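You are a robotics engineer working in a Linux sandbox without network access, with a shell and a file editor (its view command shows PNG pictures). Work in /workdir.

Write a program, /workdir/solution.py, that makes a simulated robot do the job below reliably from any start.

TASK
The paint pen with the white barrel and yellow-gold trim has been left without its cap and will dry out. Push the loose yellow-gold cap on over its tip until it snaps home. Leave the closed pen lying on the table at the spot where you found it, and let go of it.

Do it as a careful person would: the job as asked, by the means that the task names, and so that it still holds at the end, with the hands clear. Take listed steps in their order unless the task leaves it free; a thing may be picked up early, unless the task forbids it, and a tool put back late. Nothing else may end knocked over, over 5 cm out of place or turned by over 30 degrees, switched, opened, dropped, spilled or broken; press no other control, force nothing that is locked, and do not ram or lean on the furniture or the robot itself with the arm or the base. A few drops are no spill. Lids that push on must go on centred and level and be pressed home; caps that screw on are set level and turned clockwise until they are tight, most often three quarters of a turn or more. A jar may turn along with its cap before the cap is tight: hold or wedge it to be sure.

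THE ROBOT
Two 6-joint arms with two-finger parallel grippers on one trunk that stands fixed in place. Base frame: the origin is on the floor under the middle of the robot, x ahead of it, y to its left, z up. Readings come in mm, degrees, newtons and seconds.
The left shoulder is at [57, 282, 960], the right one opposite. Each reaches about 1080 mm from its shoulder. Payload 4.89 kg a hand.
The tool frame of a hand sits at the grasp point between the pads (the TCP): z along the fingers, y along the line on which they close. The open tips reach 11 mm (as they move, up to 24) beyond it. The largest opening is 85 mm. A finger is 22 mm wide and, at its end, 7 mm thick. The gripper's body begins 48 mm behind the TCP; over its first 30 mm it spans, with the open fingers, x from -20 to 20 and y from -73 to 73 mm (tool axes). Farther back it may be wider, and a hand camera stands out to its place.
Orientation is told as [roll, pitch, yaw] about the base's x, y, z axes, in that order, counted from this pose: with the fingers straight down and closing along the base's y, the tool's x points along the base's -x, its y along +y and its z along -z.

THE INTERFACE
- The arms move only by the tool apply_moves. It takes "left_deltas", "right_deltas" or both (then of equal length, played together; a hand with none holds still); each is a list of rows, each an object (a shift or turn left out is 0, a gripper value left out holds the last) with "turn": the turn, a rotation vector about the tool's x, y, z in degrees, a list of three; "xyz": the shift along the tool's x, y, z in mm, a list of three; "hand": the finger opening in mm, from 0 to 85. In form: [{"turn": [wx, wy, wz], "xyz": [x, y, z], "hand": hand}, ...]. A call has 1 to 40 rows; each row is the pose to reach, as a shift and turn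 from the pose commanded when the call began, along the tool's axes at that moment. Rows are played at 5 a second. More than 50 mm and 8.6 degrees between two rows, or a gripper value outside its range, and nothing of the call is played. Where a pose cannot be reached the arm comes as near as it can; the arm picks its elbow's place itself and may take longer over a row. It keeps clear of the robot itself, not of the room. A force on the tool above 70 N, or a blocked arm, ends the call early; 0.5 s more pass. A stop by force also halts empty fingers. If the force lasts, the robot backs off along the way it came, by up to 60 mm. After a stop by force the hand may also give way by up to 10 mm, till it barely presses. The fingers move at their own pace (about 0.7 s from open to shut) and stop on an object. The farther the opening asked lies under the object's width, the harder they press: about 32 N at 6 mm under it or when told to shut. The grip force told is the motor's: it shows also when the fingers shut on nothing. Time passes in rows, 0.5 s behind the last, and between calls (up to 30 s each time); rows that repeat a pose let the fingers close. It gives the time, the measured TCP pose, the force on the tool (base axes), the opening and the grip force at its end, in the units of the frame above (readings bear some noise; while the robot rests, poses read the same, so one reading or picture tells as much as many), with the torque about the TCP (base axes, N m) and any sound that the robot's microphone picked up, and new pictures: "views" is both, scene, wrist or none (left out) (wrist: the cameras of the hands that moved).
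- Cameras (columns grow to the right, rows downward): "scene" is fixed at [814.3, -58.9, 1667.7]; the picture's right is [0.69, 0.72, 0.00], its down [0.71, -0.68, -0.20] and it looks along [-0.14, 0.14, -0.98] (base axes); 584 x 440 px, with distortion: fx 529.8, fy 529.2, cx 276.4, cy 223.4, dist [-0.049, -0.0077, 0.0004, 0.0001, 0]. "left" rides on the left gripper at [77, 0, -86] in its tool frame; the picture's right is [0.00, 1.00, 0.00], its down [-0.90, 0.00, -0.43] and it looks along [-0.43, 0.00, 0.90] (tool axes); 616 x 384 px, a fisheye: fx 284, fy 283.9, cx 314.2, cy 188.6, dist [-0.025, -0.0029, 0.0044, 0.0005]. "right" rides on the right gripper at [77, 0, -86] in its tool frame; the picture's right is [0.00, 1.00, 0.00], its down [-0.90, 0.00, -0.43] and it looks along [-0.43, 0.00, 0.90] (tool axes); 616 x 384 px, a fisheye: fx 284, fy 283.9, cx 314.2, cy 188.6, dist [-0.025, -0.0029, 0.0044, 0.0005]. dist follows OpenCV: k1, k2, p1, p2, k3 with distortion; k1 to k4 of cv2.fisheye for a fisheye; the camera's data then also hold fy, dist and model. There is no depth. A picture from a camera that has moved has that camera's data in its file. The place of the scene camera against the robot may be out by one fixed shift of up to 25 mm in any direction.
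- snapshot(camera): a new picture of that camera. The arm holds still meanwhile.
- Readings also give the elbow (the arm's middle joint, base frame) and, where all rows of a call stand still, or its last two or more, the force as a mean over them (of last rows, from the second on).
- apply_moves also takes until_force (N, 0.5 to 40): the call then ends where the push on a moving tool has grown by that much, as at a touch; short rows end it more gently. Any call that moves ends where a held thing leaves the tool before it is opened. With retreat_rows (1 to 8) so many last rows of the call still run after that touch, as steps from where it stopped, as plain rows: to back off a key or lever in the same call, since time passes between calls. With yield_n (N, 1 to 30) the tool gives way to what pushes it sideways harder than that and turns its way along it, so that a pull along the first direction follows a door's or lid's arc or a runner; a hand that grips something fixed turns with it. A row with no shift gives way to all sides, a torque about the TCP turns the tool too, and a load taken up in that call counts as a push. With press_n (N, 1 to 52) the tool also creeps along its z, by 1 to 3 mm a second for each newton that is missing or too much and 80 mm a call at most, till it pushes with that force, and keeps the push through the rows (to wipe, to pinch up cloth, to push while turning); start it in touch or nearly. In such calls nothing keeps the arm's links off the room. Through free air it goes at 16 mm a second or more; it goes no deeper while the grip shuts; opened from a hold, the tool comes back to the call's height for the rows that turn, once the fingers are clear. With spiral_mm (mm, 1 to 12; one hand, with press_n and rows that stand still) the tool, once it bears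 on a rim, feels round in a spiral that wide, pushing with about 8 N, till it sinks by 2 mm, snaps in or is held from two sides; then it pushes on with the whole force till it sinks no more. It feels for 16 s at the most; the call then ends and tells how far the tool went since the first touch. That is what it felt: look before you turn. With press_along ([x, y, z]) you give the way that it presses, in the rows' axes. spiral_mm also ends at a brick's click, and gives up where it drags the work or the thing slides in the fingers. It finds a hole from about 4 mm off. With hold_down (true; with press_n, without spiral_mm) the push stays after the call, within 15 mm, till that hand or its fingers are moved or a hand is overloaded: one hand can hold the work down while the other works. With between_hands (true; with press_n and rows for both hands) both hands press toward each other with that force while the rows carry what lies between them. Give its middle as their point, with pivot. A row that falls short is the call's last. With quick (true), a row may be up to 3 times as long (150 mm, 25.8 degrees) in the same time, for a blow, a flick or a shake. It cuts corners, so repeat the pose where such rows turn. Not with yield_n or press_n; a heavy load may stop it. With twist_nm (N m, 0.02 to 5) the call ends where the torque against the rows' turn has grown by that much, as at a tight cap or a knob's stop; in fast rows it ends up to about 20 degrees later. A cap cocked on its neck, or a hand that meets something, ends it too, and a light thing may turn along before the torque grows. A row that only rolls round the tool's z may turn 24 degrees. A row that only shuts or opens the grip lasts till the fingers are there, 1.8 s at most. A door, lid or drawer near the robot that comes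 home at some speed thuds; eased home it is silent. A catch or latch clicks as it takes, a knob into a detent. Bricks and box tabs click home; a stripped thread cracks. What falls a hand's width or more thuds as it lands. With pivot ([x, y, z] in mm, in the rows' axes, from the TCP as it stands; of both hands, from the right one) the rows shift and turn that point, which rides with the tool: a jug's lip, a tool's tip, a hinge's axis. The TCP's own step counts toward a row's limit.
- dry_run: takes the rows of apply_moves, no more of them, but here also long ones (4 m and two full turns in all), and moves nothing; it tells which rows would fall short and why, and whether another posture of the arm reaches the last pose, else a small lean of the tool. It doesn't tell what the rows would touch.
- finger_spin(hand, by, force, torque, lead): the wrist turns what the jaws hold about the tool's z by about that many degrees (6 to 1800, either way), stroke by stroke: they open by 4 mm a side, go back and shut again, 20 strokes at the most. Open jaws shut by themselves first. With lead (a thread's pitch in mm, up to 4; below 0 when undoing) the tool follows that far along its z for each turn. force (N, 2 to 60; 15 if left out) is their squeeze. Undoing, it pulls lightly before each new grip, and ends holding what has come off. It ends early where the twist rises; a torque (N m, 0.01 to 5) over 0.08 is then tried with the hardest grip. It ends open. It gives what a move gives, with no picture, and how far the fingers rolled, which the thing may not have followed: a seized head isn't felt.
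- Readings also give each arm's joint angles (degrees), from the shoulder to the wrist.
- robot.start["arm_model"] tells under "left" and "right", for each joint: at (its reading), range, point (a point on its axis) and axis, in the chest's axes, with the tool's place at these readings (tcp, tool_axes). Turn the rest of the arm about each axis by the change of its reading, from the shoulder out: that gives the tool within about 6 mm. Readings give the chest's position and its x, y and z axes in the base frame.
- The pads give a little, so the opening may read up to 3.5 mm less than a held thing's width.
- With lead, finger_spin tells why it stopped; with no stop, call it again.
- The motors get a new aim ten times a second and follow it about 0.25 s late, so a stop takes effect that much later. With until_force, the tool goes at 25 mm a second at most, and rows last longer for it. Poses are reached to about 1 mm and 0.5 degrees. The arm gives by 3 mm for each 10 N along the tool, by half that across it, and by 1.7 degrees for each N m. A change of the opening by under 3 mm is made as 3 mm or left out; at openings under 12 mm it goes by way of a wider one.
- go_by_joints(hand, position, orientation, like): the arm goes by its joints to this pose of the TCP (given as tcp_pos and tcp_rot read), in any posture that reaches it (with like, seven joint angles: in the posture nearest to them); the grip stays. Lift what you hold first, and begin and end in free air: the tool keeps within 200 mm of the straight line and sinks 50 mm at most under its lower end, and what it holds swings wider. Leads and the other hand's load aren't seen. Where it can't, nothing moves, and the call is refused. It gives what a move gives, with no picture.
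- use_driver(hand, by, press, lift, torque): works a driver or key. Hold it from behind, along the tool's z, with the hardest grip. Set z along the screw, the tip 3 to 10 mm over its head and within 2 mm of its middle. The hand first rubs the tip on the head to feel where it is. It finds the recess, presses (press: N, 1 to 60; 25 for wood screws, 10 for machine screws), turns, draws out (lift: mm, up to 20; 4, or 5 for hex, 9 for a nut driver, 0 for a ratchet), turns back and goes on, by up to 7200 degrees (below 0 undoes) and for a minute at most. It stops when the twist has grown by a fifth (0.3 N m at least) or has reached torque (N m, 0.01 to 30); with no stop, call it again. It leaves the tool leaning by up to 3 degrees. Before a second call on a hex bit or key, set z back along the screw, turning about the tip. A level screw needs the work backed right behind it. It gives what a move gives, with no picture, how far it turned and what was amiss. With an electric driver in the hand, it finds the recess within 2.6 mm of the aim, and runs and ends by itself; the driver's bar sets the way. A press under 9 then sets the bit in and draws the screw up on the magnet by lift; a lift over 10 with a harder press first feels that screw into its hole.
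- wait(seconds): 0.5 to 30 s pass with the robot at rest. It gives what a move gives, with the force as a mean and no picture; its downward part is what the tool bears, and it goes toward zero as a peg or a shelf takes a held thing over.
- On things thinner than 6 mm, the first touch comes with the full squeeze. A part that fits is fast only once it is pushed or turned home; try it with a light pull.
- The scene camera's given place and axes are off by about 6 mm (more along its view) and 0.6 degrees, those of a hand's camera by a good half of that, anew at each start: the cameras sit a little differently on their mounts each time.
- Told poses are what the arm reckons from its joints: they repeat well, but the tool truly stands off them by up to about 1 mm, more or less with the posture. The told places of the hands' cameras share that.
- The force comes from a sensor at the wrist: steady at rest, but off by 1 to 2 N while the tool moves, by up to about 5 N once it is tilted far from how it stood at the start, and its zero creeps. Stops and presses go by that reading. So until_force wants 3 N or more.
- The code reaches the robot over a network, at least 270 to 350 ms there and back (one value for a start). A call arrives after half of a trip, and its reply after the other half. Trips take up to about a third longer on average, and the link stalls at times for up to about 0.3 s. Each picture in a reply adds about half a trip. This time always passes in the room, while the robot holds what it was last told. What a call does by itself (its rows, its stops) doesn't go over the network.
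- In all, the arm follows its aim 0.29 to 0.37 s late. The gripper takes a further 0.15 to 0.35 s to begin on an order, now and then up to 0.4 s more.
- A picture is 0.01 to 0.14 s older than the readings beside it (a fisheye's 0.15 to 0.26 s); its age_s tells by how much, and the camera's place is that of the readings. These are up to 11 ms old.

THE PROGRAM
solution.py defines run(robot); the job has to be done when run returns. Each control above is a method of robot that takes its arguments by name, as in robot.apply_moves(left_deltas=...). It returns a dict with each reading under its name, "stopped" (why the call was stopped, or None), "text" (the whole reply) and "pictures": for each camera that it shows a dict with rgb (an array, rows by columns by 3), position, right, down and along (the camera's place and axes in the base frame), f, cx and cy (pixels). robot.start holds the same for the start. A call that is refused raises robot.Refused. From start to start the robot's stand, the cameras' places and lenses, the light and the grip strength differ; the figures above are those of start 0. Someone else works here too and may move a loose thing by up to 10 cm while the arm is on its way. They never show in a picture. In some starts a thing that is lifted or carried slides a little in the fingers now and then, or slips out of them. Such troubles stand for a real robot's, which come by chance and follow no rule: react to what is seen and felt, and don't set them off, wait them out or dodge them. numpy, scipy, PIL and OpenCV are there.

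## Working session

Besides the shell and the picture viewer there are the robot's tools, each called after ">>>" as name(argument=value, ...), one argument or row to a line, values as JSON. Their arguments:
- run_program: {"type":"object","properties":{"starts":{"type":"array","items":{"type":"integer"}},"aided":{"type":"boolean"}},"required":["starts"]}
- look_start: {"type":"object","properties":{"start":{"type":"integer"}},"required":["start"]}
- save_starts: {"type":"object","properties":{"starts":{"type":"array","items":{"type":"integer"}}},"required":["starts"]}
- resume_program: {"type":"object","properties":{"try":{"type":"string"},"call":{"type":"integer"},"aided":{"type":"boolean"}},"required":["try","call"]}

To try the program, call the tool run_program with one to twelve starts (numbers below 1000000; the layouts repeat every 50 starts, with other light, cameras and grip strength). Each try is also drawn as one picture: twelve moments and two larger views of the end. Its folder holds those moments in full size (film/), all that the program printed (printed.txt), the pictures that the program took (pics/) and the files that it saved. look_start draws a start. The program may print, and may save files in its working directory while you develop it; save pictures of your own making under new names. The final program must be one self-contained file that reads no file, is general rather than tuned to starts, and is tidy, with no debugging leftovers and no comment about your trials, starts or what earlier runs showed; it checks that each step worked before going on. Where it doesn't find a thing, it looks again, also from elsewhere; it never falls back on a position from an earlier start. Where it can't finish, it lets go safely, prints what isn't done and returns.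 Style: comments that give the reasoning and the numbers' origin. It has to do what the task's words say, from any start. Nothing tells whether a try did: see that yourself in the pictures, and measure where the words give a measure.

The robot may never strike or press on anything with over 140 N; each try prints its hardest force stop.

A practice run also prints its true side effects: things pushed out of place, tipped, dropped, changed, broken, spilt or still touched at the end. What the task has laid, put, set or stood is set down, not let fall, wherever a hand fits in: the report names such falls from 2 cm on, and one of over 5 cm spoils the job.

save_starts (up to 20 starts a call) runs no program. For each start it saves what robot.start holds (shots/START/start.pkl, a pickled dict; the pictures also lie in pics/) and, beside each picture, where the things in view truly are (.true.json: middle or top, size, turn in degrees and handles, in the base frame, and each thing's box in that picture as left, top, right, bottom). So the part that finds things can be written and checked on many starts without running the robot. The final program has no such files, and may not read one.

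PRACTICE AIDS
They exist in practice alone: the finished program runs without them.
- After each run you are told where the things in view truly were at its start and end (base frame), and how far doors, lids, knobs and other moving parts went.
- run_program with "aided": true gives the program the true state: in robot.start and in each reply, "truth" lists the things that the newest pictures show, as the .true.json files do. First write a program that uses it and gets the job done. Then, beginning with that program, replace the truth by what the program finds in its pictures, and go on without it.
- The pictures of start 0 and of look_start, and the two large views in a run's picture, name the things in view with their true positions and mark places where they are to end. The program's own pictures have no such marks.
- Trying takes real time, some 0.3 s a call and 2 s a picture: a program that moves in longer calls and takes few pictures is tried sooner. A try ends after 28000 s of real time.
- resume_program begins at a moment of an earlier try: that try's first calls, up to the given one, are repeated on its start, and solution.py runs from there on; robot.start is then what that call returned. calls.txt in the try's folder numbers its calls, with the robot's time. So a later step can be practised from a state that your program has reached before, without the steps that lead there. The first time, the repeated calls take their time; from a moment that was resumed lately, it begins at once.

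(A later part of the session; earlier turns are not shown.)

```bash
cd /workdir; ls; ls dev runs; wc -l dev/p*.py; cat dev/mk.sh; cat dev/cfg.py; cat dev/inj.py; cat dev/dbg.py
```

```text
__pycache__
dev
dev_bak1
mont.py
pics
runs
shots
solution.py
start0
tab.py
dev:
cam0.py
cfg.py
dbg.py
e1.py
e2.py
e3.py
e4.py
e5.py
e6.py
g1.py
inj.py
kin0.py
lib0.py
logs.py
mk.sh
mm.py
p0_head.py
p1_geom.py
p2_plan.py
p3_see.py
p4_rig.py
p5_job.py
t1.py
t10.py
t11.py
t12.py
t13.py
t14.py
t15.py
t16.py
t17.py
t18.py
t19.py
t2.py
t20.py
t21.py
t22.py
t23.py
t24.py
t25.py
t26.py
t27.py
t3.py
t4.py
t5.py
t6.py
t7.py
t8.py
t9.py

runs:
003_start0
004_start0
005_start0
006_start0
007_start1
007_start2
007_start3
007_start4
008_start10
008_start11
008_start12
008_start13
008_start14
008_start15
008_start16
008_start5
008_start6
008_start7
008_start8
008_start9
009_start11
010_start0
010_start11
010_start14
010_start15
010_start4
010_start9
011_start11
011_start2
011_start9
012_start0
012_start1
012_start12
012_start16
012_start2
012_start6
012_start7
012_start8
013_start0
013_start12
013_start3
013_start7
013_start8
013_start9
014_start1
014_start13
014_start17
014_start2
014_start4
014_start7
    0 dev/p0_head.py
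  285 dev/p1_geom.py
  204 dev/p2_plan.py
  261 dev/p3_see.py
  136 dev/p4_rig.py
  457 dev/p5_job.py
 1343 total
#!/bin/sh
cd /workdir/dev; cat p0_head.py p1_geom.py p3_see.py p2_plan.py p4_rig.py p5_job.py "$@" > ../solution.py; python -m py_compile ../solution.py
CAPS,PENS,SEED=0,3,1


# ---- fault injection (development only): lay the cap and the pen at random places, log views
LOG=[]; TRUTH={}; RNG=[None]
def read2(self,r,_r=Arm.read):
    _r(self,r)
Arm.read=read2
_view=Rig.view
def view2(self,arm,picture=None):
    if picture is None:
        r=self.robot.snapshot(camera=arm.name); picture=r['pictures'][arm.name]
        import inspect
        v=_view(self,arm,picture)
        LOG.append(dict(pic=picture,shift=v.eye-picture['position'],truth=r.get('truth'),who=[f.function for f in inspect.stack()[1:7]],p=arm.p,R=arm.R,table=self.table,
                        load=arm.load and (arm.load.thing.name,arm.load.end,arm.load.axis),laid=dict(TRUTH),t=T[0]))
        return v
    return _view(self,arm,picture)
Rig.view=view2
COUNT={'cap':CAPS,'pen':PENS}
_step=Job.step
def step(self):
    if RNG[0] is None: RNG[0]=np.random.default_rng(int(abs(self.pen_arm.home[0][0])*10)+SEED)
    g=RNG[0]
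    for arm,n in ((self.pen_arm,'pen'),(self.cap_arm,'cap')):
        if arm.load and arm.load.thing.name==n and COUNT[n]>0:
            COUNT[n]-=1; th=arm.load.thing
            base=middle(PEN,self.spot) if n=='pen' else self.work_spot()-40*Y
            c=base+np.append(g.uniform(-60,80,2)*[1,1],0); ax=turn(UP,g.uniform(0,360))@X
            print('INJECT lay',n,c,ax*100)
            self.rig.make_room(arm,c)
            _hp=[None]; lg=self.rig.let_go
            def let_go(a): _hp[0]=a.held_place(); lg(a)
            self.rig.let_go=let_go
            try: self.lay(arm,[lying(th,c,turn(UP,d)@ax,self.rig.table) for d in (0,30,-30,60,-60,90,180)])
            finally: del self.rig.let_go
            TRUTH[n]=_hp[0].axis; print('   laid',middle(th,_hp[0]),_hp[0].axis*100)
            return False
    return _step(self)
Job.step=step
_run=run
def run(robot):
    try: _run(robot)
    finally: pickle.dump(LOG,open('log.pkl','wb'))


# ---- development only
import pickle,functools
np.set_printoptions(precision=1,suppress=True)
T=[0.]
def wrap(cls,name,show=None):
    f=getattr(cls,name)
    @functools.wraps(f)
    def g(self,*a,**k):
        if show is None: print(f'[{T[0]:.0f}] {name}',*[x.name for x in a if hasattr(x,'name')])
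        r=f(self,*a,**k)
        if show: show(self,r,*a,**k)
        return r
    setattr(cls,name,g)
for n in 'survey fetch join press_home put_down put_back set_aside finish recover tell_ends'.split(): wrap(Job,n)
_read=Arm.read
def read(self,r): T[0]=r['time_s']; _read(self,r)
Arm.read=read
VERB=0
def sf(self,r,th,*a,**k):
    if VERB or r is None: print('    find',th.name,r and (r.thing.name,middle(r.thing,r.place),r.place.axis*100,round(float(r.score),2)))
wrap(View,'find',sf)
wrap(Job,'survey',lambda s,r:print('    spot',middle(PEN,s.spot),s.spot.axis*100,'table',round(s.rig.table,1)))
wrap(Job,'approach',lambda s,r,a,*x:print('    at',middle(r[0].thing,r[0].place),r[0].place.axis*100,round(float(r[0].score),2),'cost',round(r[1].cost,1),r[1].handy,'lean',round(float(angle_between(r[1].R[:,2],r[1].place.axis))),'roll',round(float(90-angle_between(r[1].R[:,1],UP))),'skew',round(float(angle_between(r[1].place.axis,r[0].place.axis))),'table',round(s.rig.table,1)))
wrap(Job,'check_load',lambda s,r,a:print('    load',a.load.end,round(float(angle_between(a.load.axis,Z)),1),'gap',a.gap,'table',round(s.rig.table,1)))
wrap(View,'cap_gap',lambda s,r,p:print('    cap_gap',round(r,2)))
wrap(View,'is_mouth',lambda s,r,p:print('    is_mouth',r,p.axis*100,'face',round(float(unit(s.eye-p.end)@p.axis),2)))
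_tri=triangulate
def triangulate(v,parts,pl):
    r=_tri(v,parts,pl); print('    tri',parts[1].name,f'{np.linalg.norm(r[0].end-pl.end):.1f}mm {angle_between(r[0].axis,pl.axis):.1f}deg {r[1]:.2f}',end=';' if parts[1] is PEN else '\n'); return r
_nudge=Rig.nudge
def nudge(self,arm,shift):
    _nudge(self,arm,shift); o=self.other(arm)
    d=(o.held_place().end-arm.held_place().end)@o.held_place().axis if arm.load else arm.p[2]
    print(f' ({d:.1f} {arm.force@(o.held_place().axis):.0f}|{np.linalg.norm(np.cross(arm.force,o.held_place().axis)):.0f}{self.sounds and "*"})',end='')
Rig.nudge=nudge
wrap(Job,'push_on',lambda s,r:print('  snapped',s.snapped,s.rig.sounds))
wrap(Job,'press_home',lambda s,r:print('  snapped',s.snapped,s.rig.sounds))
```

```bash
cd /workdir; cat dev/p5_job.py
```

```text
# ---------------------------------------------------------------- the job

HOVERS = (110, 60, 30)      # mm short of a grasp at which the hand looks again
HARDEST_PUSH = 47.0         # N; a push fit takes 45 at most
FLUSH = 1.2                 # mm; a snapped cap measures 0.3 at most, a loose one 1.5 or more


class Job:
    """The steps of the job. Which one comes next follows from what is in the hands."""

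    def __init__(self, robot):
        self.rig = Rig(robot)
        self.first_view = View(robot.start["pictures"]["scene"])
        self.pen_arm, self.cap_arm = self.rig.arms
        self.spot = None            # the pen's Place when it was first seen
        self.cap_spot = None        # ... and the cap's middle
        self.table_felt = False
        self.snapped = False
        self.misses = 0

    def step(self):
        """Take the next step. Tells whether the job is done."""
        pen_arm, cap_arm = self.pen_arm, self.cap_arm
        if self.spot is None:
            self.survey()
        elif not pen_arm.load:
            self.fetch(pen_arm, PEN)
        elif pen_arm.load.thing is PEN:
            if cap_arm.load:
                self.join()
            else:
                self.fetch(cap_arm, CAP)
        elif self.snapped:
            return self.finish()
        elif angle_between(pen_arm.load.axis, Z) > UPRIGHT_LEAN - 6:
            self.press_home()
        else:
            self.put_down(pen_arm)      # to take it again in the grip for pressing
        return False

    def recover(self):
        """After a setback: empty hands draw back, and a load that may sit badly is put down."""
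        rig = self.rig
        for arm in rig.arms:
            if not arm.load and arm.p[2] < rig.table + PEN.length + 80 and arm.gap < WIDE - 2:
                rig.let_go(arm)
        for arm in rig.arms:
            if arm.load and arm.unsure:
                self.put_down(arm)

    def needs_pressing(self, thing):
        return thing is CAPPED and not self.snapped

    def work_spot(self):
        """Halfway between where the two things lay: the table is known to be free there."""
        pen = middle(PEN, self.spot)
        cap = pen if self.cap_spot is None else self.cap_spot
        return np.append((pen + cap)[:2] / 2, self.rig.table)

    # ------------------------------------------------------------ finding

    def survey(self):
        """Measure where the pen lies, and with it the table's height."""
        rig = self.rig
        first = self.first_view.find(PEN, rig.table, doubt=50)
        height = first.place.end[2] - PEN.radius if first else rig.table
        cap = self.first_view.find(CAP, height)
        for seen in filter(None, (first, cap)):
            rig.remember(seen.thing, seen.place)
        if first and cap and cap.place.end[1] > first.place.end[1]:
            self.cap_arm, self.pen_arm = rig.arms
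        # From well back, the hand leaves the pen in the scene camera's sight.
        place = self.search(self.pen_arm, PEN, back=290, doubt=50).place
        rig.table = place.end[2] - PEN.radius
        # The scene camera is too far off its told place to measure by, but it shows well whether
        # the pen has been moved since the start.
        now = first and rig.scene().find(PEN, height, near=middle(PEN, first.place))
        if now and np.linalg.norm(now.place.end - first.place.end) > 8:
            place = Place(place.end + first.place.end - now.place.end, first.place.axis)
        self.spot = place

    def points_to_search(self, arm, thing):
        rig = self.rig
        if thing in rig.last_seen:
            yield rig.last_seen[thing]
        rig.park(arm)
        seen = rig.scene().find(thing, rig.table, doubt=0 if thing is CAP else 40)
        if seen:
            yield middle(seen.thing, seen.place)
        # A vantage takes in about 400 by 300 mm. With no hint, the sweep covers the arms' reach.
        around = rig.last_seen.get(thing, rig.last_seen.get(PEN, 850 * X))
        for ahead, aside in itertools.product((0, 160, -120), (0, -230, 230)):
            yield around + ahead * X + aside * Y

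    def search(self, arm, thing, back=80, doubt=0.0):
        """Find a thing with the arm's camera. Steep views tell best how the cap lies or stands."""
        rig = self.rig
        for point in self.points_to_search(arm, thing):
            point = np.append(point[:2], rig.table)
            pose = plan_vantage(arm, point, back, 190 + doubt)
            if pose is None:
                continue
            rig.make_room(arm, point)
            rig.travel(arm, *pose, opening=WIDE)
            seen = rig.find(arm, thing, point, doubt)
            if seen:
                return seen
        raise GiveUp(f"the {thing.name} is nowhere to be seen on the table")

    def tell_ends(self, arm, seen):
        """Look into one end of the lying cap, to learn which is its mouth."""
        rig, centre, axis = self.rig, middle(CAP, seen.place), seen.place.axis
        pose = plan_vantage(arm, centre, 90, 100, [axis, -axis])
        if pose is None:
            return seen
        rig.travel(arm, *pose)
        seen = rig.find(arm, CAP, centre)
        if seen is None:
            raise Setback("the cap went out of sight")
        place = seen.place
        if stands(place):
            return seen
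        if place.axis @ (seen.view.eye - centre) < 0:
            place = end_for_end(place)
        return seen._replace(place=place if seen.view.is_mouth(place) else end_for_end(place))

    # ------------------------------------------------------------ picking up

    def fetch(self, arm, thing):
        """Pick a thing up. One that lies awkwardly is only moved to where it can be taken well."""
        rig = self.rig
        seen = self.search(arm, thing)
        if seen.thing is PEN:
            self.snapped = False
        if thing is CAP and self.cap_spot is None:
            self.cap_spot = middle(CAP, seen.place)
        if thing is CAP and not stands(seen.place):
            seen = self.tell_ends(arm, seen)
        upright = self.needs_pressing(seen.thing)

        def cost(hand):
            grasp = plan_grasp(hand, seen.thing, seen.place, rig.table, upright)
            return np.inf if grasp is None else grasp.cost + (0 if hand is arm else 12)

        hand = min(rig.arms, key=cost)
        if np.isinf(cost(hand)):
            raise GiveUp(f"the {thing.name} lies out of reach")
        if hand.load:
            self.set_aside(hand)
        seen, grasp = self.approach(hand, seen, upright)
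        self.pinch(hand, seen.thing, grasp)
        if grasp.swivels:
            rig.let_go(hand)
            return
        self.lift(hand, seen.thing, grasp.place)
        if hand is arm and grasp.handy:
            self.check_load(arm)
        else:
            self.set_aside(hand)

    def approach(self, arm, seen, upright):
        """Come down over a thing by stages, looking again at each: someone may move it."""
        rig = self.rig
        level = 0
        for _ in range(15):
            thing, place = seen.thing, seen.place
            grasp = plan_grasp(arm, thing, place, rig.table, upright)
            if grasp is None:
                raise Setback(f"the {thing.name} has got out of the {arm.name} hand's reach")
            if level == len(HOVERS):
                return seen, grasp
            hover = grasp.p + HOVERS[level] * unit((not stands(place)) * UP - grasp.R[:, 2])
            hovers = hover - np.arange(0, 60, 5)[:, None] * X   # the reach shrinks with the height
            hover = hovers[np.argmax(arm.strain(hovers, grasp.R) < 1)]
            rig.make_room(arm, middle(thing, place))
            rig.travel(arm, hover, grasp.R, opening=AJAR)
            seen = rig.find(arm, thing, middle(thing, place), 0 if self.table_felt else 8)
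            if seen is None or seen.thing is not thing or stands(seen.place) != stands(place):
                raise Setback(f"the {thing.name} is no longer seen as it was")
            if thing is CAP and seen.place.axis @ place.axis < 0:
                seen = seen._replace(place=end_for_end(seen.place))
            if not self.table_felt:
                rig.table = seen.place.end[2] - thing.radius
            moved = (np.linalg.norm(seen.place.end - place.end) > (4 if level else 12)
                     or angle_between(seen.place.axis, place.axis) > 8)
            level = max(level - 1, 0) if moved else level + 1
        raise Setback(f"the {seen.thing.name} does not come to rest")

    def pinch(self, arm, thing, grasp):
        """Go down the last stretch by feel, and close the fingers."""
        rig = self.rig
        rig.cap_views = []
        if stands(grasp.place):
            rig.glide(arm, grasp.p - 28 * grasp.R[:, 2], grasp.R)
            clear = not rig.glide(arm, grasp.p, step=4, until_force=5)
        else:
            # A lying thing is only 13 mm high, so the tips feel for the table and close just over it.
            rig.glide(arm, grasp.p + 25 * UP, grasp.R, opening=grasp.opening)
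            clear = (not rig.glide(arm, grasp.p + 6 * UP, step=4, until_force=5)
                     and rig.glide(arm, grasp.p - 9 * UP, step=1, until_force=3))
            if clear:
                ajar, shut = (tip_depth(arm.R, gap) for gap in (grasp.opening, 2 * thing.radius))
                if not self.table_felt:
                    rig.table, self.table_felt = arm.p[2] - ajar, True
                rig.glide(arm, arm.p + max(0.8, 0.5 + shut - ajar) * UP)
        if not clear:
            raise Setback(f"the fingers did not get down round the {thing.name}")
        rig.grip(arm, 0)

    def lift(self, arm, thing, place):
        if not 10 < arm.gap < 19:       # the pen is 13 mm thick, the cap across its clip 16
            raise Setback(f"the fingers missed the {thing.name}")
        arm.hold(thing, place)
        # Closing, the pads centre the thing and square it up.
        arm.load = Load(thing, arm.load.end * [1, 0, 1], unit(arm.load.axis * [1, 0, 1]))
        self.rig.glide(arm, arm.p + 18 * UP, step=5)

    def check_load(self, arm):
        """See how the load sits; it may have slid along the pads or turned between them."""
        thing, place = arm.load.thing, arm.held_place()
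        _, across, along = arm.R.T
        # The camera looks along the plane that the load turns in: only the long pen shows a turn.
        seen = self.rig.view(arm).refine(thing, place, np.array([7 * place.axis, across, along]),
                                         np.array([(0.3 if thing is CAP else 4) * across,
                                                   np.cross(across, place.axis)]))
        if seen.score < 0.3:            # half hidden by the fingers, a load matches by 0.4 or more
            arm.unsure = True
            raise Setback(f"the {thing.name} does not sit in the fingers as it should")
        arm.hold(thing, seen.place)

    # ------------------------------------------------------------ putting down

    def lay(self, arm, places):
        """Lay the load at the first of the places that the arm can reach, or else straight down."""
        rig = self.rig
        for place in places:
            pose = plan_laying(arm, place, rig.table)
            if pose and plan_path(arm, rig.other(arm), pose[0] + 18 * UP, pose[1], rig.table):
                rig.travel(arm, pose[0] + 18 * UP, pose[1])
                break
        # 5 N is enough to level a pen that has turned in the fingers and comes down end first.
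        rig.glide(arm, np.append(arm.p[:2], rig.table - 10), step=2, until_force=5)
        rig.let_go(arm)

    def put_down(self, arm):
        """Lay the load right under where it is, turning it as little as can be."""
        thing, place = arm.load.thing, arm.held_place()
        axis = self.spot.axis if stands(place) else flat(place.axis)
        self.lay(arm, [lying(thing, middle(thing, place), turn(UP, degrees) @ axis, self.rig.table)
                       for degrees in (0, 30, -30, 70, -70, 120, -120, 180)])

    def set_aside(self, arm):
        """Lay the load where its own arm can take it well, and clear of the other part."""
        rig, thing, held = self.rig, arm.load.thing, arm.held_place()
        owner, other = (self.cap_arm, PEN) if thing is CAP else (self.pen_arm, CAP)
        rig.make_room(arm, self.work_spot())

        def cost(place):
            grasp = plan_grasp(owner, thing, place, rig.table, self.needs_pressing(thing))
            centre = middle(thing, place)
            # The other part must lie clear of half a pen and of the open fingers.
            crowded = (thing is not CAPPED and other in rig.last_seen
                       and np.linalg.norm(centre - rig.last_seen[other]) < 110)
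            return np.inf if grasp is None else (
                grasp.cost + 20 * crowded + np.linalg.norm(centre - middle(thing, held)) / 100
                + angle_between(place.axis, held.axis) / 90)

        self.lay(arm, sorted((lying(thing, self.work_spot() + [-35, aside, 0], turn(UP, heading) @ X,
                                    rig.table)
                              for aside, heading in grid(range(-110, 111, 55), range(0, 360, 30)).T),
                             key=cost))

    def put_back(self, arm):
        """Lay the pen at its spot, pointing as it did if the hand can turn so."""
        centre = middle(PEN, self.spot)
        self.rig.make_room(arm, centre)
        self.lay(arm, [lying(arm.load.thing, centre, turn(UP, degrees) @ self.spot.axis, self.rig.table)
                       for degrees in (0, 10, -10, 30, -30, 60, -60, 90, -90, 135, -135, 180)])

    def finish(self):
        """Lay the closed pen where it was found, and see that it lies there with its cap home."""
        rig, arm = self.rig, self.pen_arm
        rig.park(self.cap_arm)
        self.check_load(arm)
        self.put_back(arm)
        seen = rig.find(arm, PEN, middle(PEN, self.spot))
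        if seen is None:
            raise Setback("the pen is not seen where it was laid")
        self.snapped = seen.thing is CAPPED and seen.view.cap_gap(seen.place) < FLUSH
        if not self.snapped:
            raise Setback("the cap is not home")
        # The pen may roll by 7 mm, until it rests on the cap's clip.
        off = np.linalg.norm((middle(PEN, seen.place) - middle(PEN, self.spot))[:2])
        if off > 15 or angle_between(seen.place.axis, self.spot.axis) > 15:
            raise Setback(f"the pen lies {off:.0f} mm off its spot, or askew")
        return True

    # ------------------------------------------------------------ putting the cap on

    def join(self):
        """Hold the parts in line, then slide the cap on and push."""
        rig, pen_arm, cap_arm = self.rig, self.pen_arm, self.cap_arm
        plan = plan_join(pen_arm, cap_arm, self.work_spot())
        if plan is None:
            pen_arm.unsure = cap_arm.unsure = True
            raise Setback("held so, the parts cannot be brought together")
        pen, pen_R, cap_R = plan
        if plan_path(pen_arm, cap_arm, *pen_arm.carrying(pen, pen_R), rig.table) is None:
            rig.make_room(pen_arm, pen.end)
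        rig.travel(pen_arm, *pen_arm.carrying(pen, pen_R))
        rig.travel(cap_arm, *cap_arm.carrying(Place(pen.end + 35 * pen.axis, -pen.axis), cap_R))
        self.line_up(pen)
        self.push_on()

    def line_up(self, planned):
        """Measure both parts with both hand cameras and correct, until the cap faces the nib."""
        rig, pen_arm, cap_arm = self.rig, self.pen_arm, self.cap_arm
        for gap in (14, 7, 7, 7, 7):
            if angle_between(pen_arm.held_place().axis, planned.axis) > 3:
                rig.bring(pen_arm, planned)
            nib = pen_arm.held_place()
            rig.bring(cap_arm, Place(nib.end + gap * nib.axis, -nib.axis), until_force=5)
            views = [rig.view(pen_arm), rig.view(cap_arm)]
            for arm, parts, enough in ((pen_arm, [PEN, PEN], 0.22),
                                       (cap_arm, [front_part(CAP, 11), CAP], 0.4)):
                place, score = triangulate(views, parts, arm.held_place())
                if score < enough:      # true matches are about a third higher
                    arm.unsure = True
                    raise Setback(f"the {parts[1].name} is not seen where the fingers should hold it")
                arm.hold(parts[1], place)
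            nib, mouth = pen_arm.held_place(), cap_arm.held_place()
            aside = np.linalg.norm(np.cross(mouth.end - nib.end, nib.axis))
            if gap < 10 and aside < 0.8 and angle_between(nib.axis, -mouth.axis) < 2.5:
                return
        cap_arm.unsure = True
        raise Setback("the cap does not come into line with the pen")

    def push_on(self):
        """Slide the cap over the tip, push until it snaps or a grip yields, and try a light pull."""
        rig, pen_arm, cap_arm = self.rig, self.pen_arm, self.cap_arm
        axis, unloaded = pen_arm.held_place().axis, cap_arm.force

        def depth():
            return (pen_arm.held_place().end - cap_arm.held_place().end) @ axis

        def push():
            return (cap_arm.force - unloaded) @ axis

        def slide_on():
            rig.glide(cap_arm, cap_arm.p - (SEAT + 4 - depth()) * axis, step=3, until_force=6)

        # If either part slips now, it may hang from the other, so both would have to be put down.
        pen_arm.unsure = cap_arm.unsure = True
        rig.sounds = ""
        slide_on()
        reached = depth()
        if reached < SEAT - 8:          # the cap runs free to within 3 mm of the shoulder
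            rig.glide(cap_arm, cap_arm.p + (reached + 30) * axis, step=5)
            # Stopped at the very nib, or twice over, it may be held the wrong way round.
            self.misses += 1
            pen_arm.unsure, cap_arm.unsure = False, reached < 3 or self.misses % 2 == 0
            raise Setback(f"the cap caught {reached:.0f} mm onto the tip")
        # The two arms give by 1 mm for about 1.4 N, so a step adds about 5 N. Once the hands have
        # come closer than the seat allows, a part is sliding in the fingers.
        for _ in range(14):
            if "snap" in rig.sounds or push() > HARDEST_PUSH or depth() > SEAT + 2:
                break
            rig.nudge(cap_arm, -3.5 * axis)
        # Ease off into a pull of about 3 N; it takes 5 or more to pull a snapped cap off. Taking
        # the arms for stiffer than they are (1.8 N a mm) keeps from overshooting.
        deepest = depth()
        for _ in range(8):
            if push() < -2.5 or depth() < deepest - 2.5:
                break
            rig.nudge(cap_arm, (push() + 3.5) / 1.8 * axis)
        self.snapped = push() < -2.5
        if not self.snapped:
            slide_on()
        pen_arm.load, pen_arm.unsure = pen_arm.load._replace(thing=CAPPED), False
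        rig.let_go(cap_arm)

    def press_home(self):
        """For grips too weak for the push: stand the pen on the table and press on its cap."""
        rig, pen_arm, press_arm = self.rig, self.pen_arm, self.cap_arm
        plan = plan_press(pen_arm, press_arm, self.work_spot())
        pen_arm.unsure = True
        if plan is None:
            raise Setback("held so, the pen cannot be stood up for pressing")
        pen, pen_R, press_R = plan
        raised = Place(pen.end + 10 * UP, UP)
        rig.park(press_arm)
        rig.travel(pen_arm, *pen_arm.carrying(raised, pen_R))
        self.check_load(pen_arm)
        rig.bring(pen_arm, raised)
        if not rig.glide(pen_arm, pen_arm.p - 18 * UP, step=1.5, until_force=4):
            raise Setback("the pen's butt did not meet the table")
        pen = pen_arm.held_place()
        on_top = pen.end - CAPPED.front * pen.axis - press_R @ lowest_edge(press_R)
        rig.travel(press_arm, on_top + 25 * UP, press_R, opening=0)
        unloaded = press_arm.force
        rig.sounds = ""
        if not rig.glide(press_arm, on_top - 6 * UP, step=2, until_force=4):
            raise Setback("the fingers did not meet the cap's top")
        # One arm alone gives by 3 mm for 10 N along the tool, so a step adds about 7 N.
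        touch = press_arm.p[2]
        for _ in range(12):
            self.snapped = "snap" in rig.sounds or (press_arm.force - unloaded)[2] > HARDEST_PUSH
            if self.snapped or press_arm.p[2] < touch - 12:
                break
            rig.nudge(press_arm, -2 * UP)
        rig.glide(press_arm, press_arm.p + 45 * UP - 8 * X)
        if not self.snapped:
            raise Setback("the pen gave way under the press")
        rig.glide(pen_arm, pen_arm.p + 12 * UP, step=4)
        pen_arm.unsure = False

    # ------------------------------------------------------------ leaving

    def leave(self):
        """Put down what is still held, and take both hands back to where they began."""
        rig = self.rig
        for arm in (self.cap_arm, self.pen_arm):
            tidy = self.put_back if arm is self.pen_arm else self.set_aside
            for action in (tidy, self.put_down, lambda hand: self.lay(hand, [])):
                with contextlib.suppress(Setback):
                    if arm.load:
                        action(arm)
            with contextlib.suppress(Setback):
                if arm.gap < AJAR - 8:
                    rig.let_go(arm)
                rig.park(arm)


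def run(robot):
    job = Job(robot)
    setbacks, troubled = 0, False
    try:
        # With no trouble the job takes 5 steps, or 8 if the cap has to be pressed home.
        for _ in range(90):
            try:
                if troubled:
                    job.recover()
                    troubled = False
                if job.step():
                    print("Done: the cap is snapped home and the pen lies where it was found.")
                    return
            except Setback as setback:
                print(f"Setback: {setback}.")
                setbacks, troubled = setbacks + 1, True
                if setbacks > 25:
                    break
        raise GiveUp("too many steps went wrong")
    except GiveUp as reason:
        left = "laid at its spot" if job.snapped else "capped"
        print(f"Not done: the pen is not {left}, because {reason}.")
    finally:
        job.leave()
```

```bash
cd /workdir; cat dev/p4_rig.py; cat dev/p2_plan.py
```

```text
# ---------------------------------------------------------------- the controls

USUAL_TABLE = 750.0     # only where the search for the table's height begins


class Rig:
    """The robot's controls, in the base frame. Each move checks that the loads are still held."""

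    def __init__(self, robot):
        self.robot = robot
        self.arms = [Arm(name, robot.start) for name in ("left", "right")]
        self.table = USUAL_TABLE
        self.last_seen = {}     # a point for PEN and one for CAP
        self.cap_views = []     # the latest ones that showed the cap where it now rests
        self.sounds = ""
        for arm in self.arms:
            self.view(arm, robot.start["pictures"][arm.name])

    def other(self, arm):
        return self.arms[arm is self.arms[0]]

    def remember(self, thing, place):
        self.last_seen[CAP if thing is CAP else PEN] = middle(thing, place)

    def scene(self):
        return View(self.robot.snapshot(camera="scene")["pictures"]["scene"])

    def view(self, arm, picture=None):
        picture = picture or self.robot.snapshot(camera=arm.name)["pictures"][arm.name]
        if arm.mount is None and arm.gap > WIDE - 2:
            shift, score = View(picture).mount_error(arm)
            arm.mount = shift if score > 0.45 else None     # a true match is 0.55 to 0.8
        return View(picture, 0.0 if arm.mount is None else arm.R @ arm.mount)

    def find(self, arm, thing, near, doubt=0.0):
        """Look for a thing on the table with the arm's camera."""
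        earlier = self.cap_views if thing is CAP else ()
        seen = self.view(arm).find(thing, self.table, doubt, near, earlier)
        if seen:
            self.remember(thing, seen.place)
            if thing is CAP:
                self.cap_views = self.cap_views[-3:] + [seen.view]
        return seen

    def play(self, arm, rows, **options):
        """One call. Tells whether it ended at the touch that until_force asked for."""
        try:
            reply = self.robot.apply_moves(**{arm.name + "_deltas": rows}, **options)
        except self.robot.Refused as refusal:
            raise Setback(f"a move was refused: {refusal}")
        self.sounds += str(reply.get("heard") or "")
        stopped = reply["stopped"]
        touched = bool(stopped) and "until_force" in options and "as was asked" in stopped
        if stopped and not touched:
            reply = self.robot.wait(seconds=1)      # fingers that lost their load shut meanwhile
        slipped = []
        for each in self.arms:
            each.read(reply)
            if each.load:
                self.remember(each.load.thing, each.held_place())
                if each.gap < each.load.thing.radius:
                    slipped.append(each.load.thing.name)
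                    each.load = None
        if slipped:
            raise Setback(f"the {' and the '.join(slipped)} slipped out of the fingers")
        if stopped and not touched:
            arm.unsure = True
            raise Setback(f"a move was stopped: {stopped}")
        return touched

    def follow(self, arm, poses, opening=None, **options):
        """Go through the poses, in calls short enough to turn by less than 180 degrees."""
        for first in range(0, len(poses), 22):
            rows = [{"xyz": (arm.R.T @ (p - arm.p)).tolist(),
                     "turn": Rotation.from_matrix(arm.R.T @ R).as_rotvec(degrees=True).tolist(),
                     **({} if opening is None else {"hand": opening})}
                    for p, R in poses[first:first + 22]]
            if self.play(arm, rows, **options):
                return True
        return False

    def glide(self, arm, p, R=None, step=10.0, **options):
        """A short straight move, of step mm or 4 degrees a row at most."""
        twist = Rotation.from_matrix(arm.R.T @ (arm.R if R is None else R)).as_rotvec(degrees=True)
        count = 1 + int(max(np.linalg.norm(p - arm.p) / step, np.linalg.norm(twist) / 4))
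        return self.follow(arm, [
            (arm.p + t * (p - arm.p), arm.R @ turn(twist, t * np.linalg.norm(twist)))
            for t in np.arange(1, count + 1) / count], **options)

    def nudge(self, arm, shift):
        """Shift the arm's aim, which under load lies beyond the tool, and let the force settle."""
        self.play(arm, [{"xyz": (arm.R.T @ shift).tolist()}] * 3)

    def travel(self, arm, p, R, opening=None):
        poses = plan_path(arm, self.other(arm), p, R, self.table)
        if poses is None:
            raise Setback(f"there is no free way for the {arm.name} arm")
        self.follow(arm, poses, opening)
        if np.linalg.norm(arm.p - p) > 30:
            raise Setback(f"the {arm.name} arm fell short")

    def bring(self, arm, place, **options):
        """Put the load at a place close by, with the least turn of the hand."""
        axis = arm.held_place().axis
        R = turn(np.cross(axis, place.axis), angle_between(axis, place.axis)) @ arm.R
        return self.glide(arm, *arm.carrying(place, R), step=5, **options)

    def grip(self, arm, opening):
        self.play(arm, [{"hand": opening}] * 2)

    def let_go(self, arm):
        """Open and draw back: along the fingers, then inward too, where the reach would end."""
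        arm.load, arm.unsure = None, False
        self.grip(arm, AJAR - 4)
        back = -arm.R[:, 2]
        self.follow(arm, [(arm.p + along * back - inward * X, arm.R)
                          for along, inward in ((8, 0), (22, 0), (36, 4), (50, 10))])

    def park(self, arm):
        if np.linalg.norm(arm.p - arm.home[0]) > 10:
            self.travel(arm, *arm.home)

    def make_room(self, arm, point):
        """Get the other arm away from where this one is going to work."""
        other = self.other(arm)
        if not other.load:
            self.park(other)
            return
        # Two hands with their cameras, each up to 110 mm from its TCP, and a margin.
        short = 260 - other.side * (point[1] - other.p[1])
        if short > 10:
            other.unsure = True     # so that it puts its load down, if it can't get there
            self.travel(other, other.p - other.side * short * Y, other.R)
            other.unsure = False


# ---------------------------------------------------------------- planning

Grasp = namedtuple("Grasp", "p R opening place cost handy swivels")     # place: once gripped
WIDE, AJAR = 85.0, 32.0     # openings: out of the camera's way, and round the pen or the cap
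PEN_PINCH = 66.0        # behind the nib: about the pen's middle, and the band stays in sight
CAP_PINCH = 26.0        # behind the mouth: about 12 mm of the cap stay in sight
STANDING_DEPTH = 14.0   # a standing cap is held this far beyond the TCP, well inside the pads
UPRIGHT_LEAN = 115.0    # held so, the pen can stand on the table with the hand clear of it
EASY_REACH = 970.0      # from the shoulder; so far out, a thing can be taken however it lies


def cheapest(cost):
    best = np.argmin(cost)
    return best if np.isfinite(cost[best]) else None


def plan_vantage(arm, point, back, height, directions=None):
    """A pose whose camera looks down on the point from about so far back and so high, or None.

    It looks roughly along one of the level directions, or else away from the shoulder.
    """
    directions = [flat(point - arm.shoulder)] if directions is None else directions
    which, swing, farther, short = grid(range(len(directions)), (-25, 0, 25), range(0, 301, 30),
                                        (14, 4))
    outward = apply(turn(UP, swing), np.array(directions)[which.astype(int)])
    sight = (back + farther)[:, None] * outward - height * UP
    # The camera looks 25 degrees past the fingers. With these a few degrees short of the point,
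    # it lies in the picture's free upper half.
    R = frame(apply(turn(np.cross(UP, outward), short), sight), -outward)
    p = point - sight - apply(R, LENS)
    best = cheapest(farther / 40 + np.abs(swing) / 50 - short / 10 + 2 * arm.strain(p, R)
                    + np.nansum(np.abs(arm.joints(p, R) - arm.joints(arm.p, arm.R)), axis=-1) / 400)
    return None if best is None else (p[best], R[best])


def plan_grasp(arm, thing, place, table, upright=False):
    """The best grasp that the arm reaches, or None; a "handy" one serves for the next step.

    The fingers close across the thing. "lean" is the angle from the fingers' direction to the
    thing's axis, towards the hand camera; "roll" turns the hand about the thing's axis. The
    things lie near the end of the arms' reach, so the hand often has to lean outward. Where that
    would be across the thing, the hand comes down askew, and the closing fingers swivel it.
    """
    if stands(place):
        lean, roll, skew = grid(range(20, 61, 5), range(-60, 61, 10), [0])
        cost = np.abs(lean - 35) / 30 + np.abs(roll) / 120
        handy = np.ones(len(lean), bool)
        opening = np.full(len(lean), AJAR)
    else:
        most = 30 if thing is CAP else 45       # beyond, the short cap jams corner to corner
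        lean, roll, skew = grid([*range(30, 140, 5), *range(-135, -25, 15)],
                                np.arange(-17.5, 18, 2.5), range(-most, most + 1, 15))
        handy = lean == UPRIGHT_LEAN if upright else (lean >= 55) & (lean <= 110)
        opening = 9 + 2 * (thing.radius / np.cos(np.radians(skew))
                           + FINGER_HALF_WIDTH * np.abs(np.tan(np.radians(skew))))
        # Rolled, one open fingertip is higher than the other by so many mm. Above the thing's
        # radius, the grip gets so shallow that it squeezes the thing out.
        uneven = opening * np.abs(np.sin(np.radians(roll)))
        cost = ((uneven / 3.8) ** 2 + ((np.abs(lean) - 90) / 22) ** 2 + np.abs(skew) / 14
                + 6 * ~handy + np.where(uneven > thing.radius, np.inf, 0))
    in_tool, axis = apply(turn(Y, lean), Z), apply(turn(UP, skew), place.axis)
    R = aim_tool(in_tool, axis, roll)
    swivels = np.abs(skew) > 15     # the fingers may jam short of that, so they have to take it anew
    back = (np.where(handy & ~swivels, CAP_PINCH, CAP.length / 2) if thing is CAP
            else np.full(len(lean), PEN_PINCH))
    pinch = place.end - back[:, None] * place.axis
    if stands(place):
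        depth = np.full(len(lean), STANDING_DEPTH)
    else:
        depth = (table + 0.7 + tip_depth(R, 2 * thing.radius) - pinch[:, 2]) / -R[:, 2, 2]
    p = pinch - depth[:, None] * R[..., 2]
    cost = cost + 2 * swivels + 2 * np.maximum(arm.strain(p, R), arm.strain(p + 25 * UP, R))
    k = cheapest(np.where(arm.lowest(p, R) > table + 4, cost, np.inf))
    if k is None:
        return None
    gripped = Place(pinch[k] + back[k] * axis[k], axis[k])
    return Grasp(p[k], R[k], opening[k], gripped, cost[k], handy[k], swivels[k])


def plan_laying(arm, place, table):
    """The pose that has the arm's load lying at the place, or None."""
    roll = np.arange(-40, 41, 2.5)
    R = aim_tool(arm.load.axis, place.axis + np.zeros((len(roll), 3)), roll)
    p = place.end - apply(R, arm.load.end)
    cost = (roll / 10) ** 2 + 2 * np.maximum(arm.strain(p, R), arm.strain(p + 20 * UP, R))
    best = cheapest(np.where(arm.lowest(p, R) > table, cost, np.inf))
    return None if best is None else (p[best], R[best])


def plan_join(pen_arm, cap_arm, work_spot):
    """How to hold the parts for joining: (the pen's Place, pen hand's R, cap hand's R), or None.

    It is done low over the table and not much nearer its edge than the things lay, so that a part
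    that slips out stays on it and in reach. The nib points up a little, so that a loose cap stays on. The hands
    are rolled against each other about the pen: their cameras then see the joint from two sides,
    and against the plain table top.
    """
    heading, height, nearer, aside = grid(range(-180, 180, 15), (40, 46, 55, 80),
                                          range(-40, 61, 20), (-50, 0, 50))
    axis = apply(turn(UP, heading) @ turn(Y, -8), X)[:, None]
    nib = (work_spot + np.stack([-nearer, aside, height], axis=-1))[:, None] + SEAT * axis
    rolls = np.arange(-90.0, 91.0, 15.0)

    def rate(arm, direction, stations):
        centre = nib + stations[0] * axis - direction * arm.load.thing.length / 2
        R = aim_tool(arm.load.axis, direction + np.zeros((len(rolls), 3)), rolls)
        p = nib - apply(R, arm.load.end)
        sight = nib - p - apply(R, LENS)
        cost = (2 * np.max([arm.strain(p + d * axis, R) for d in stations], axis=0)
                + np.clip(angle_between(sight, -UP) - 35, 0, None) / 15
                + np.clip(np.linalg.norm(centre - arm.shoulder, axis=-1) - EASY_REACH, 0, None) / 30
                + np.clip(work_spot[0] - 20 - centre[..., 0], 0, None) / 20
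                + np.nansum(np.abs(arm.joints(p, R) - arm.joints(arm.p, arm.R)), axis=-1) / 600)
        cost[arm.lowest(p, R) < work_spot[2] + 20] = np.inf
        return p, R, cost, np.cross(sight, axis)

    # The stations along the pen cover the approach, and the way that both arms give in the push.
    pen_p, pen_R, pen_cost, pen_plane = rate(pen_arm, axis, (10, -20))
    cap_p, cap_R, cap_cost, cap_plane = rate(cap_arm, -axis, (35, -SEAT - 40))
    crossing = angle_between(pen_plane[:, :, None], cap_plane[:, None, :])
    cost = (pen_cost[:, :, None] + cap_cost[:, None, :]
            + np.clip(np.abs(crossing - 90) - 15, 0, None) / 10
            + (height / 15 + np.abs(aside) / 100)[:, None, None])
    cost[np.abs(crossing - 90) > 45] = np.inf
    k, i, j = np.unravel_index(np.argsort(cost, axis=None)[:2000], cost.shape)
    seated = cap_arm.balls(cap_p[k, j] - (SEAT + 8) * axis[k, 0], cap_R[k, j])
    clear = least_gap(pen_arm.balls(pen_p[k, i], pen_R[k, i]), seated) > 10
    best = cheapest(np.where(clear, cost[k, i, j], np.inf))
    if best is None:
        return None
    k, i, j = k[best], i[best], j[best]
    return Place(nib[k, 0], axis[k, 0]), pen_R[k, i], cap_R[k, j]


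def lowest_edge(R):
    """The middle of the shut fingertips' lowest edge (or of their face), in the tool frame."""
    return FINGER_TIP * Z - FINGER_HALF_WIDTH * np.round(np.tanh(20 * R[..., 2, :1])) * X


def plan_press(pen_arm, press_arm, work_spot):
    """How to stand the pen on its butt and press on its cap with the other hand's shut fingers.

    Gives (the pen's Place, pen hand's R, pressing hand's R), or None.
    """
    nearer, aside = grid((0, 20, 40), range(-150, 151, 50))
    nib = (work_spot + np.stack([-nearer, aside, 0 * aside], axis=-1) + PEN.length * UP)[:, None]

    def rate(arm, R, p):
        cost = 2 * np.max([arm.strain(p + d * UP, R) for d in (-15, 25)], axis=0)
        return np.where(arm.lowest(p, R + 0 * p[..., None]) > work_spot[2] + 8, cost, np.inf)

    pen_R = aim_tool(pen_arm.load.axis, UP + np.zeros((36, 3)), np.arange(0, 360, 10))
    pen_p = nib - apply(pen_R, pen_arm.load.end)
    heading, lean = grid(range(-180, 180, 20), (0, -12, 12, -24, 24))
    press_R = turn(UP, heading) @ turn(Y, lean) @ FINGERS_DOWN
    press_p = nib - CAPPED.front * UP - apply(press_R, lowest_edge(press_R))
    cost = (rate(pen_arm, pen_R, pen_p)[:, :, None]
            + (rate(press_arm, press_R, press_p) + np.abs(lean) / 20 + np.abs(heading) / 300)[:, None]
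            + (nearer / 30 + np.abs(aside) / 200)[:, None, None])
    k, i, j = np.unravel_index(np.argsort(cost, axis=None)[:3000], cost.shape)
    clear = least_gap(pen_arm.balls(pen_p[k, i], pen_R[i]),
                      press_arm.balls(press_p[k, j] - 5 * UP, press_R[j])) > 8
    best = cheapest(np.where(clear, cost[k, i, j], np.inf))
    return None if best is None else (Place(nib[k[best], 0], UP), pen_R[i[best]], press_R[j[best]])


def plan_path(arm, other, p, R, table):
    """Poses from where the arm is to (p, R), clear of the table and the other arm, or None.

    The tool turns as it would with evenly moving joints, which is the way round that the wrist's
    range allows. The TCP goes straight, or bowed upward, backward or outward if it must.
    """
    q_from, q_to = arm.joints(arm.p, arm.R), arm.joints(p, R)
    if np.isnan(q_from + q_to).any():
        return None
    swept = Rotation.from_matrix(arm.tool_axes(np.linspace(q_from, q_to, 21)))
    degrees = np.degrees(np.max((swept[:-1].inv() * swept[1:]).magnitude())) * 20
    obstacle = other.balls(other.p, other.R, with_load=True)
    # A load is carried low, so that it doesn't fall far if it slips. An empty hand passes over
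    # the standing cap.
    headroom = 12 if arm.load else CAP.length + 15
    bows = itertools.product((0, 12, 25, 50, 110), (0, 30, 80, 180), (0, 80, 200))
    for up, back, out in sorted(bows, key=lambda bow: 2 * bow[0] + bow[1] + bow[2]):
        length = np.linalg.norm(p - arm.p) + 2 * np.linalg.norm([up, back, out])
        # Eased at both ends, the fastest row is 1.5 times the mean: 39 mm or 7.5 degrees.
        t = np.linspace(0, 1, 2 + int(max(length / 26, degrees / 5)))[:, None]
        t = t * t * (3 - 2 * t)
        ps = (arm.p + t * (p - arm.p)
              + np.sin(np.pi * t) * (up * UP - back * X - out * arm.side * Y))
        Rs = arm.tool_axes(q_from + t * (q_to - q_from))
        height = np.minimum(arm.lowest(ps, Rs, with_load=True), ps[:, 2] - tip_depth(Rs, 30))
        gap = least_gap(arm.balls(ps, Rs, with_load=True), obstacle)
        q = arm.joints(ps, Rs)
        # The ends may be nearer a joint's limit, the table or the other arm than the way between
        # should be.
        if (np.all(q > np.minimum(JOINT_LOW, q_from - 2))
                and np.all(q < np.maximum(JOINT_HIGH, q_from + 2))
                and np.all(np.abs(np.diff(q, axis=0)) < 25)
                and height.min() > min(table + headroom, height[0] - 3, height[-1] - 3)
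                and gap.min() > min(25, gap[0] - 3, max(gap[-1] - 3, 5))):
            return list(zip(ps[1:], Rs[1:]))
    return None
```

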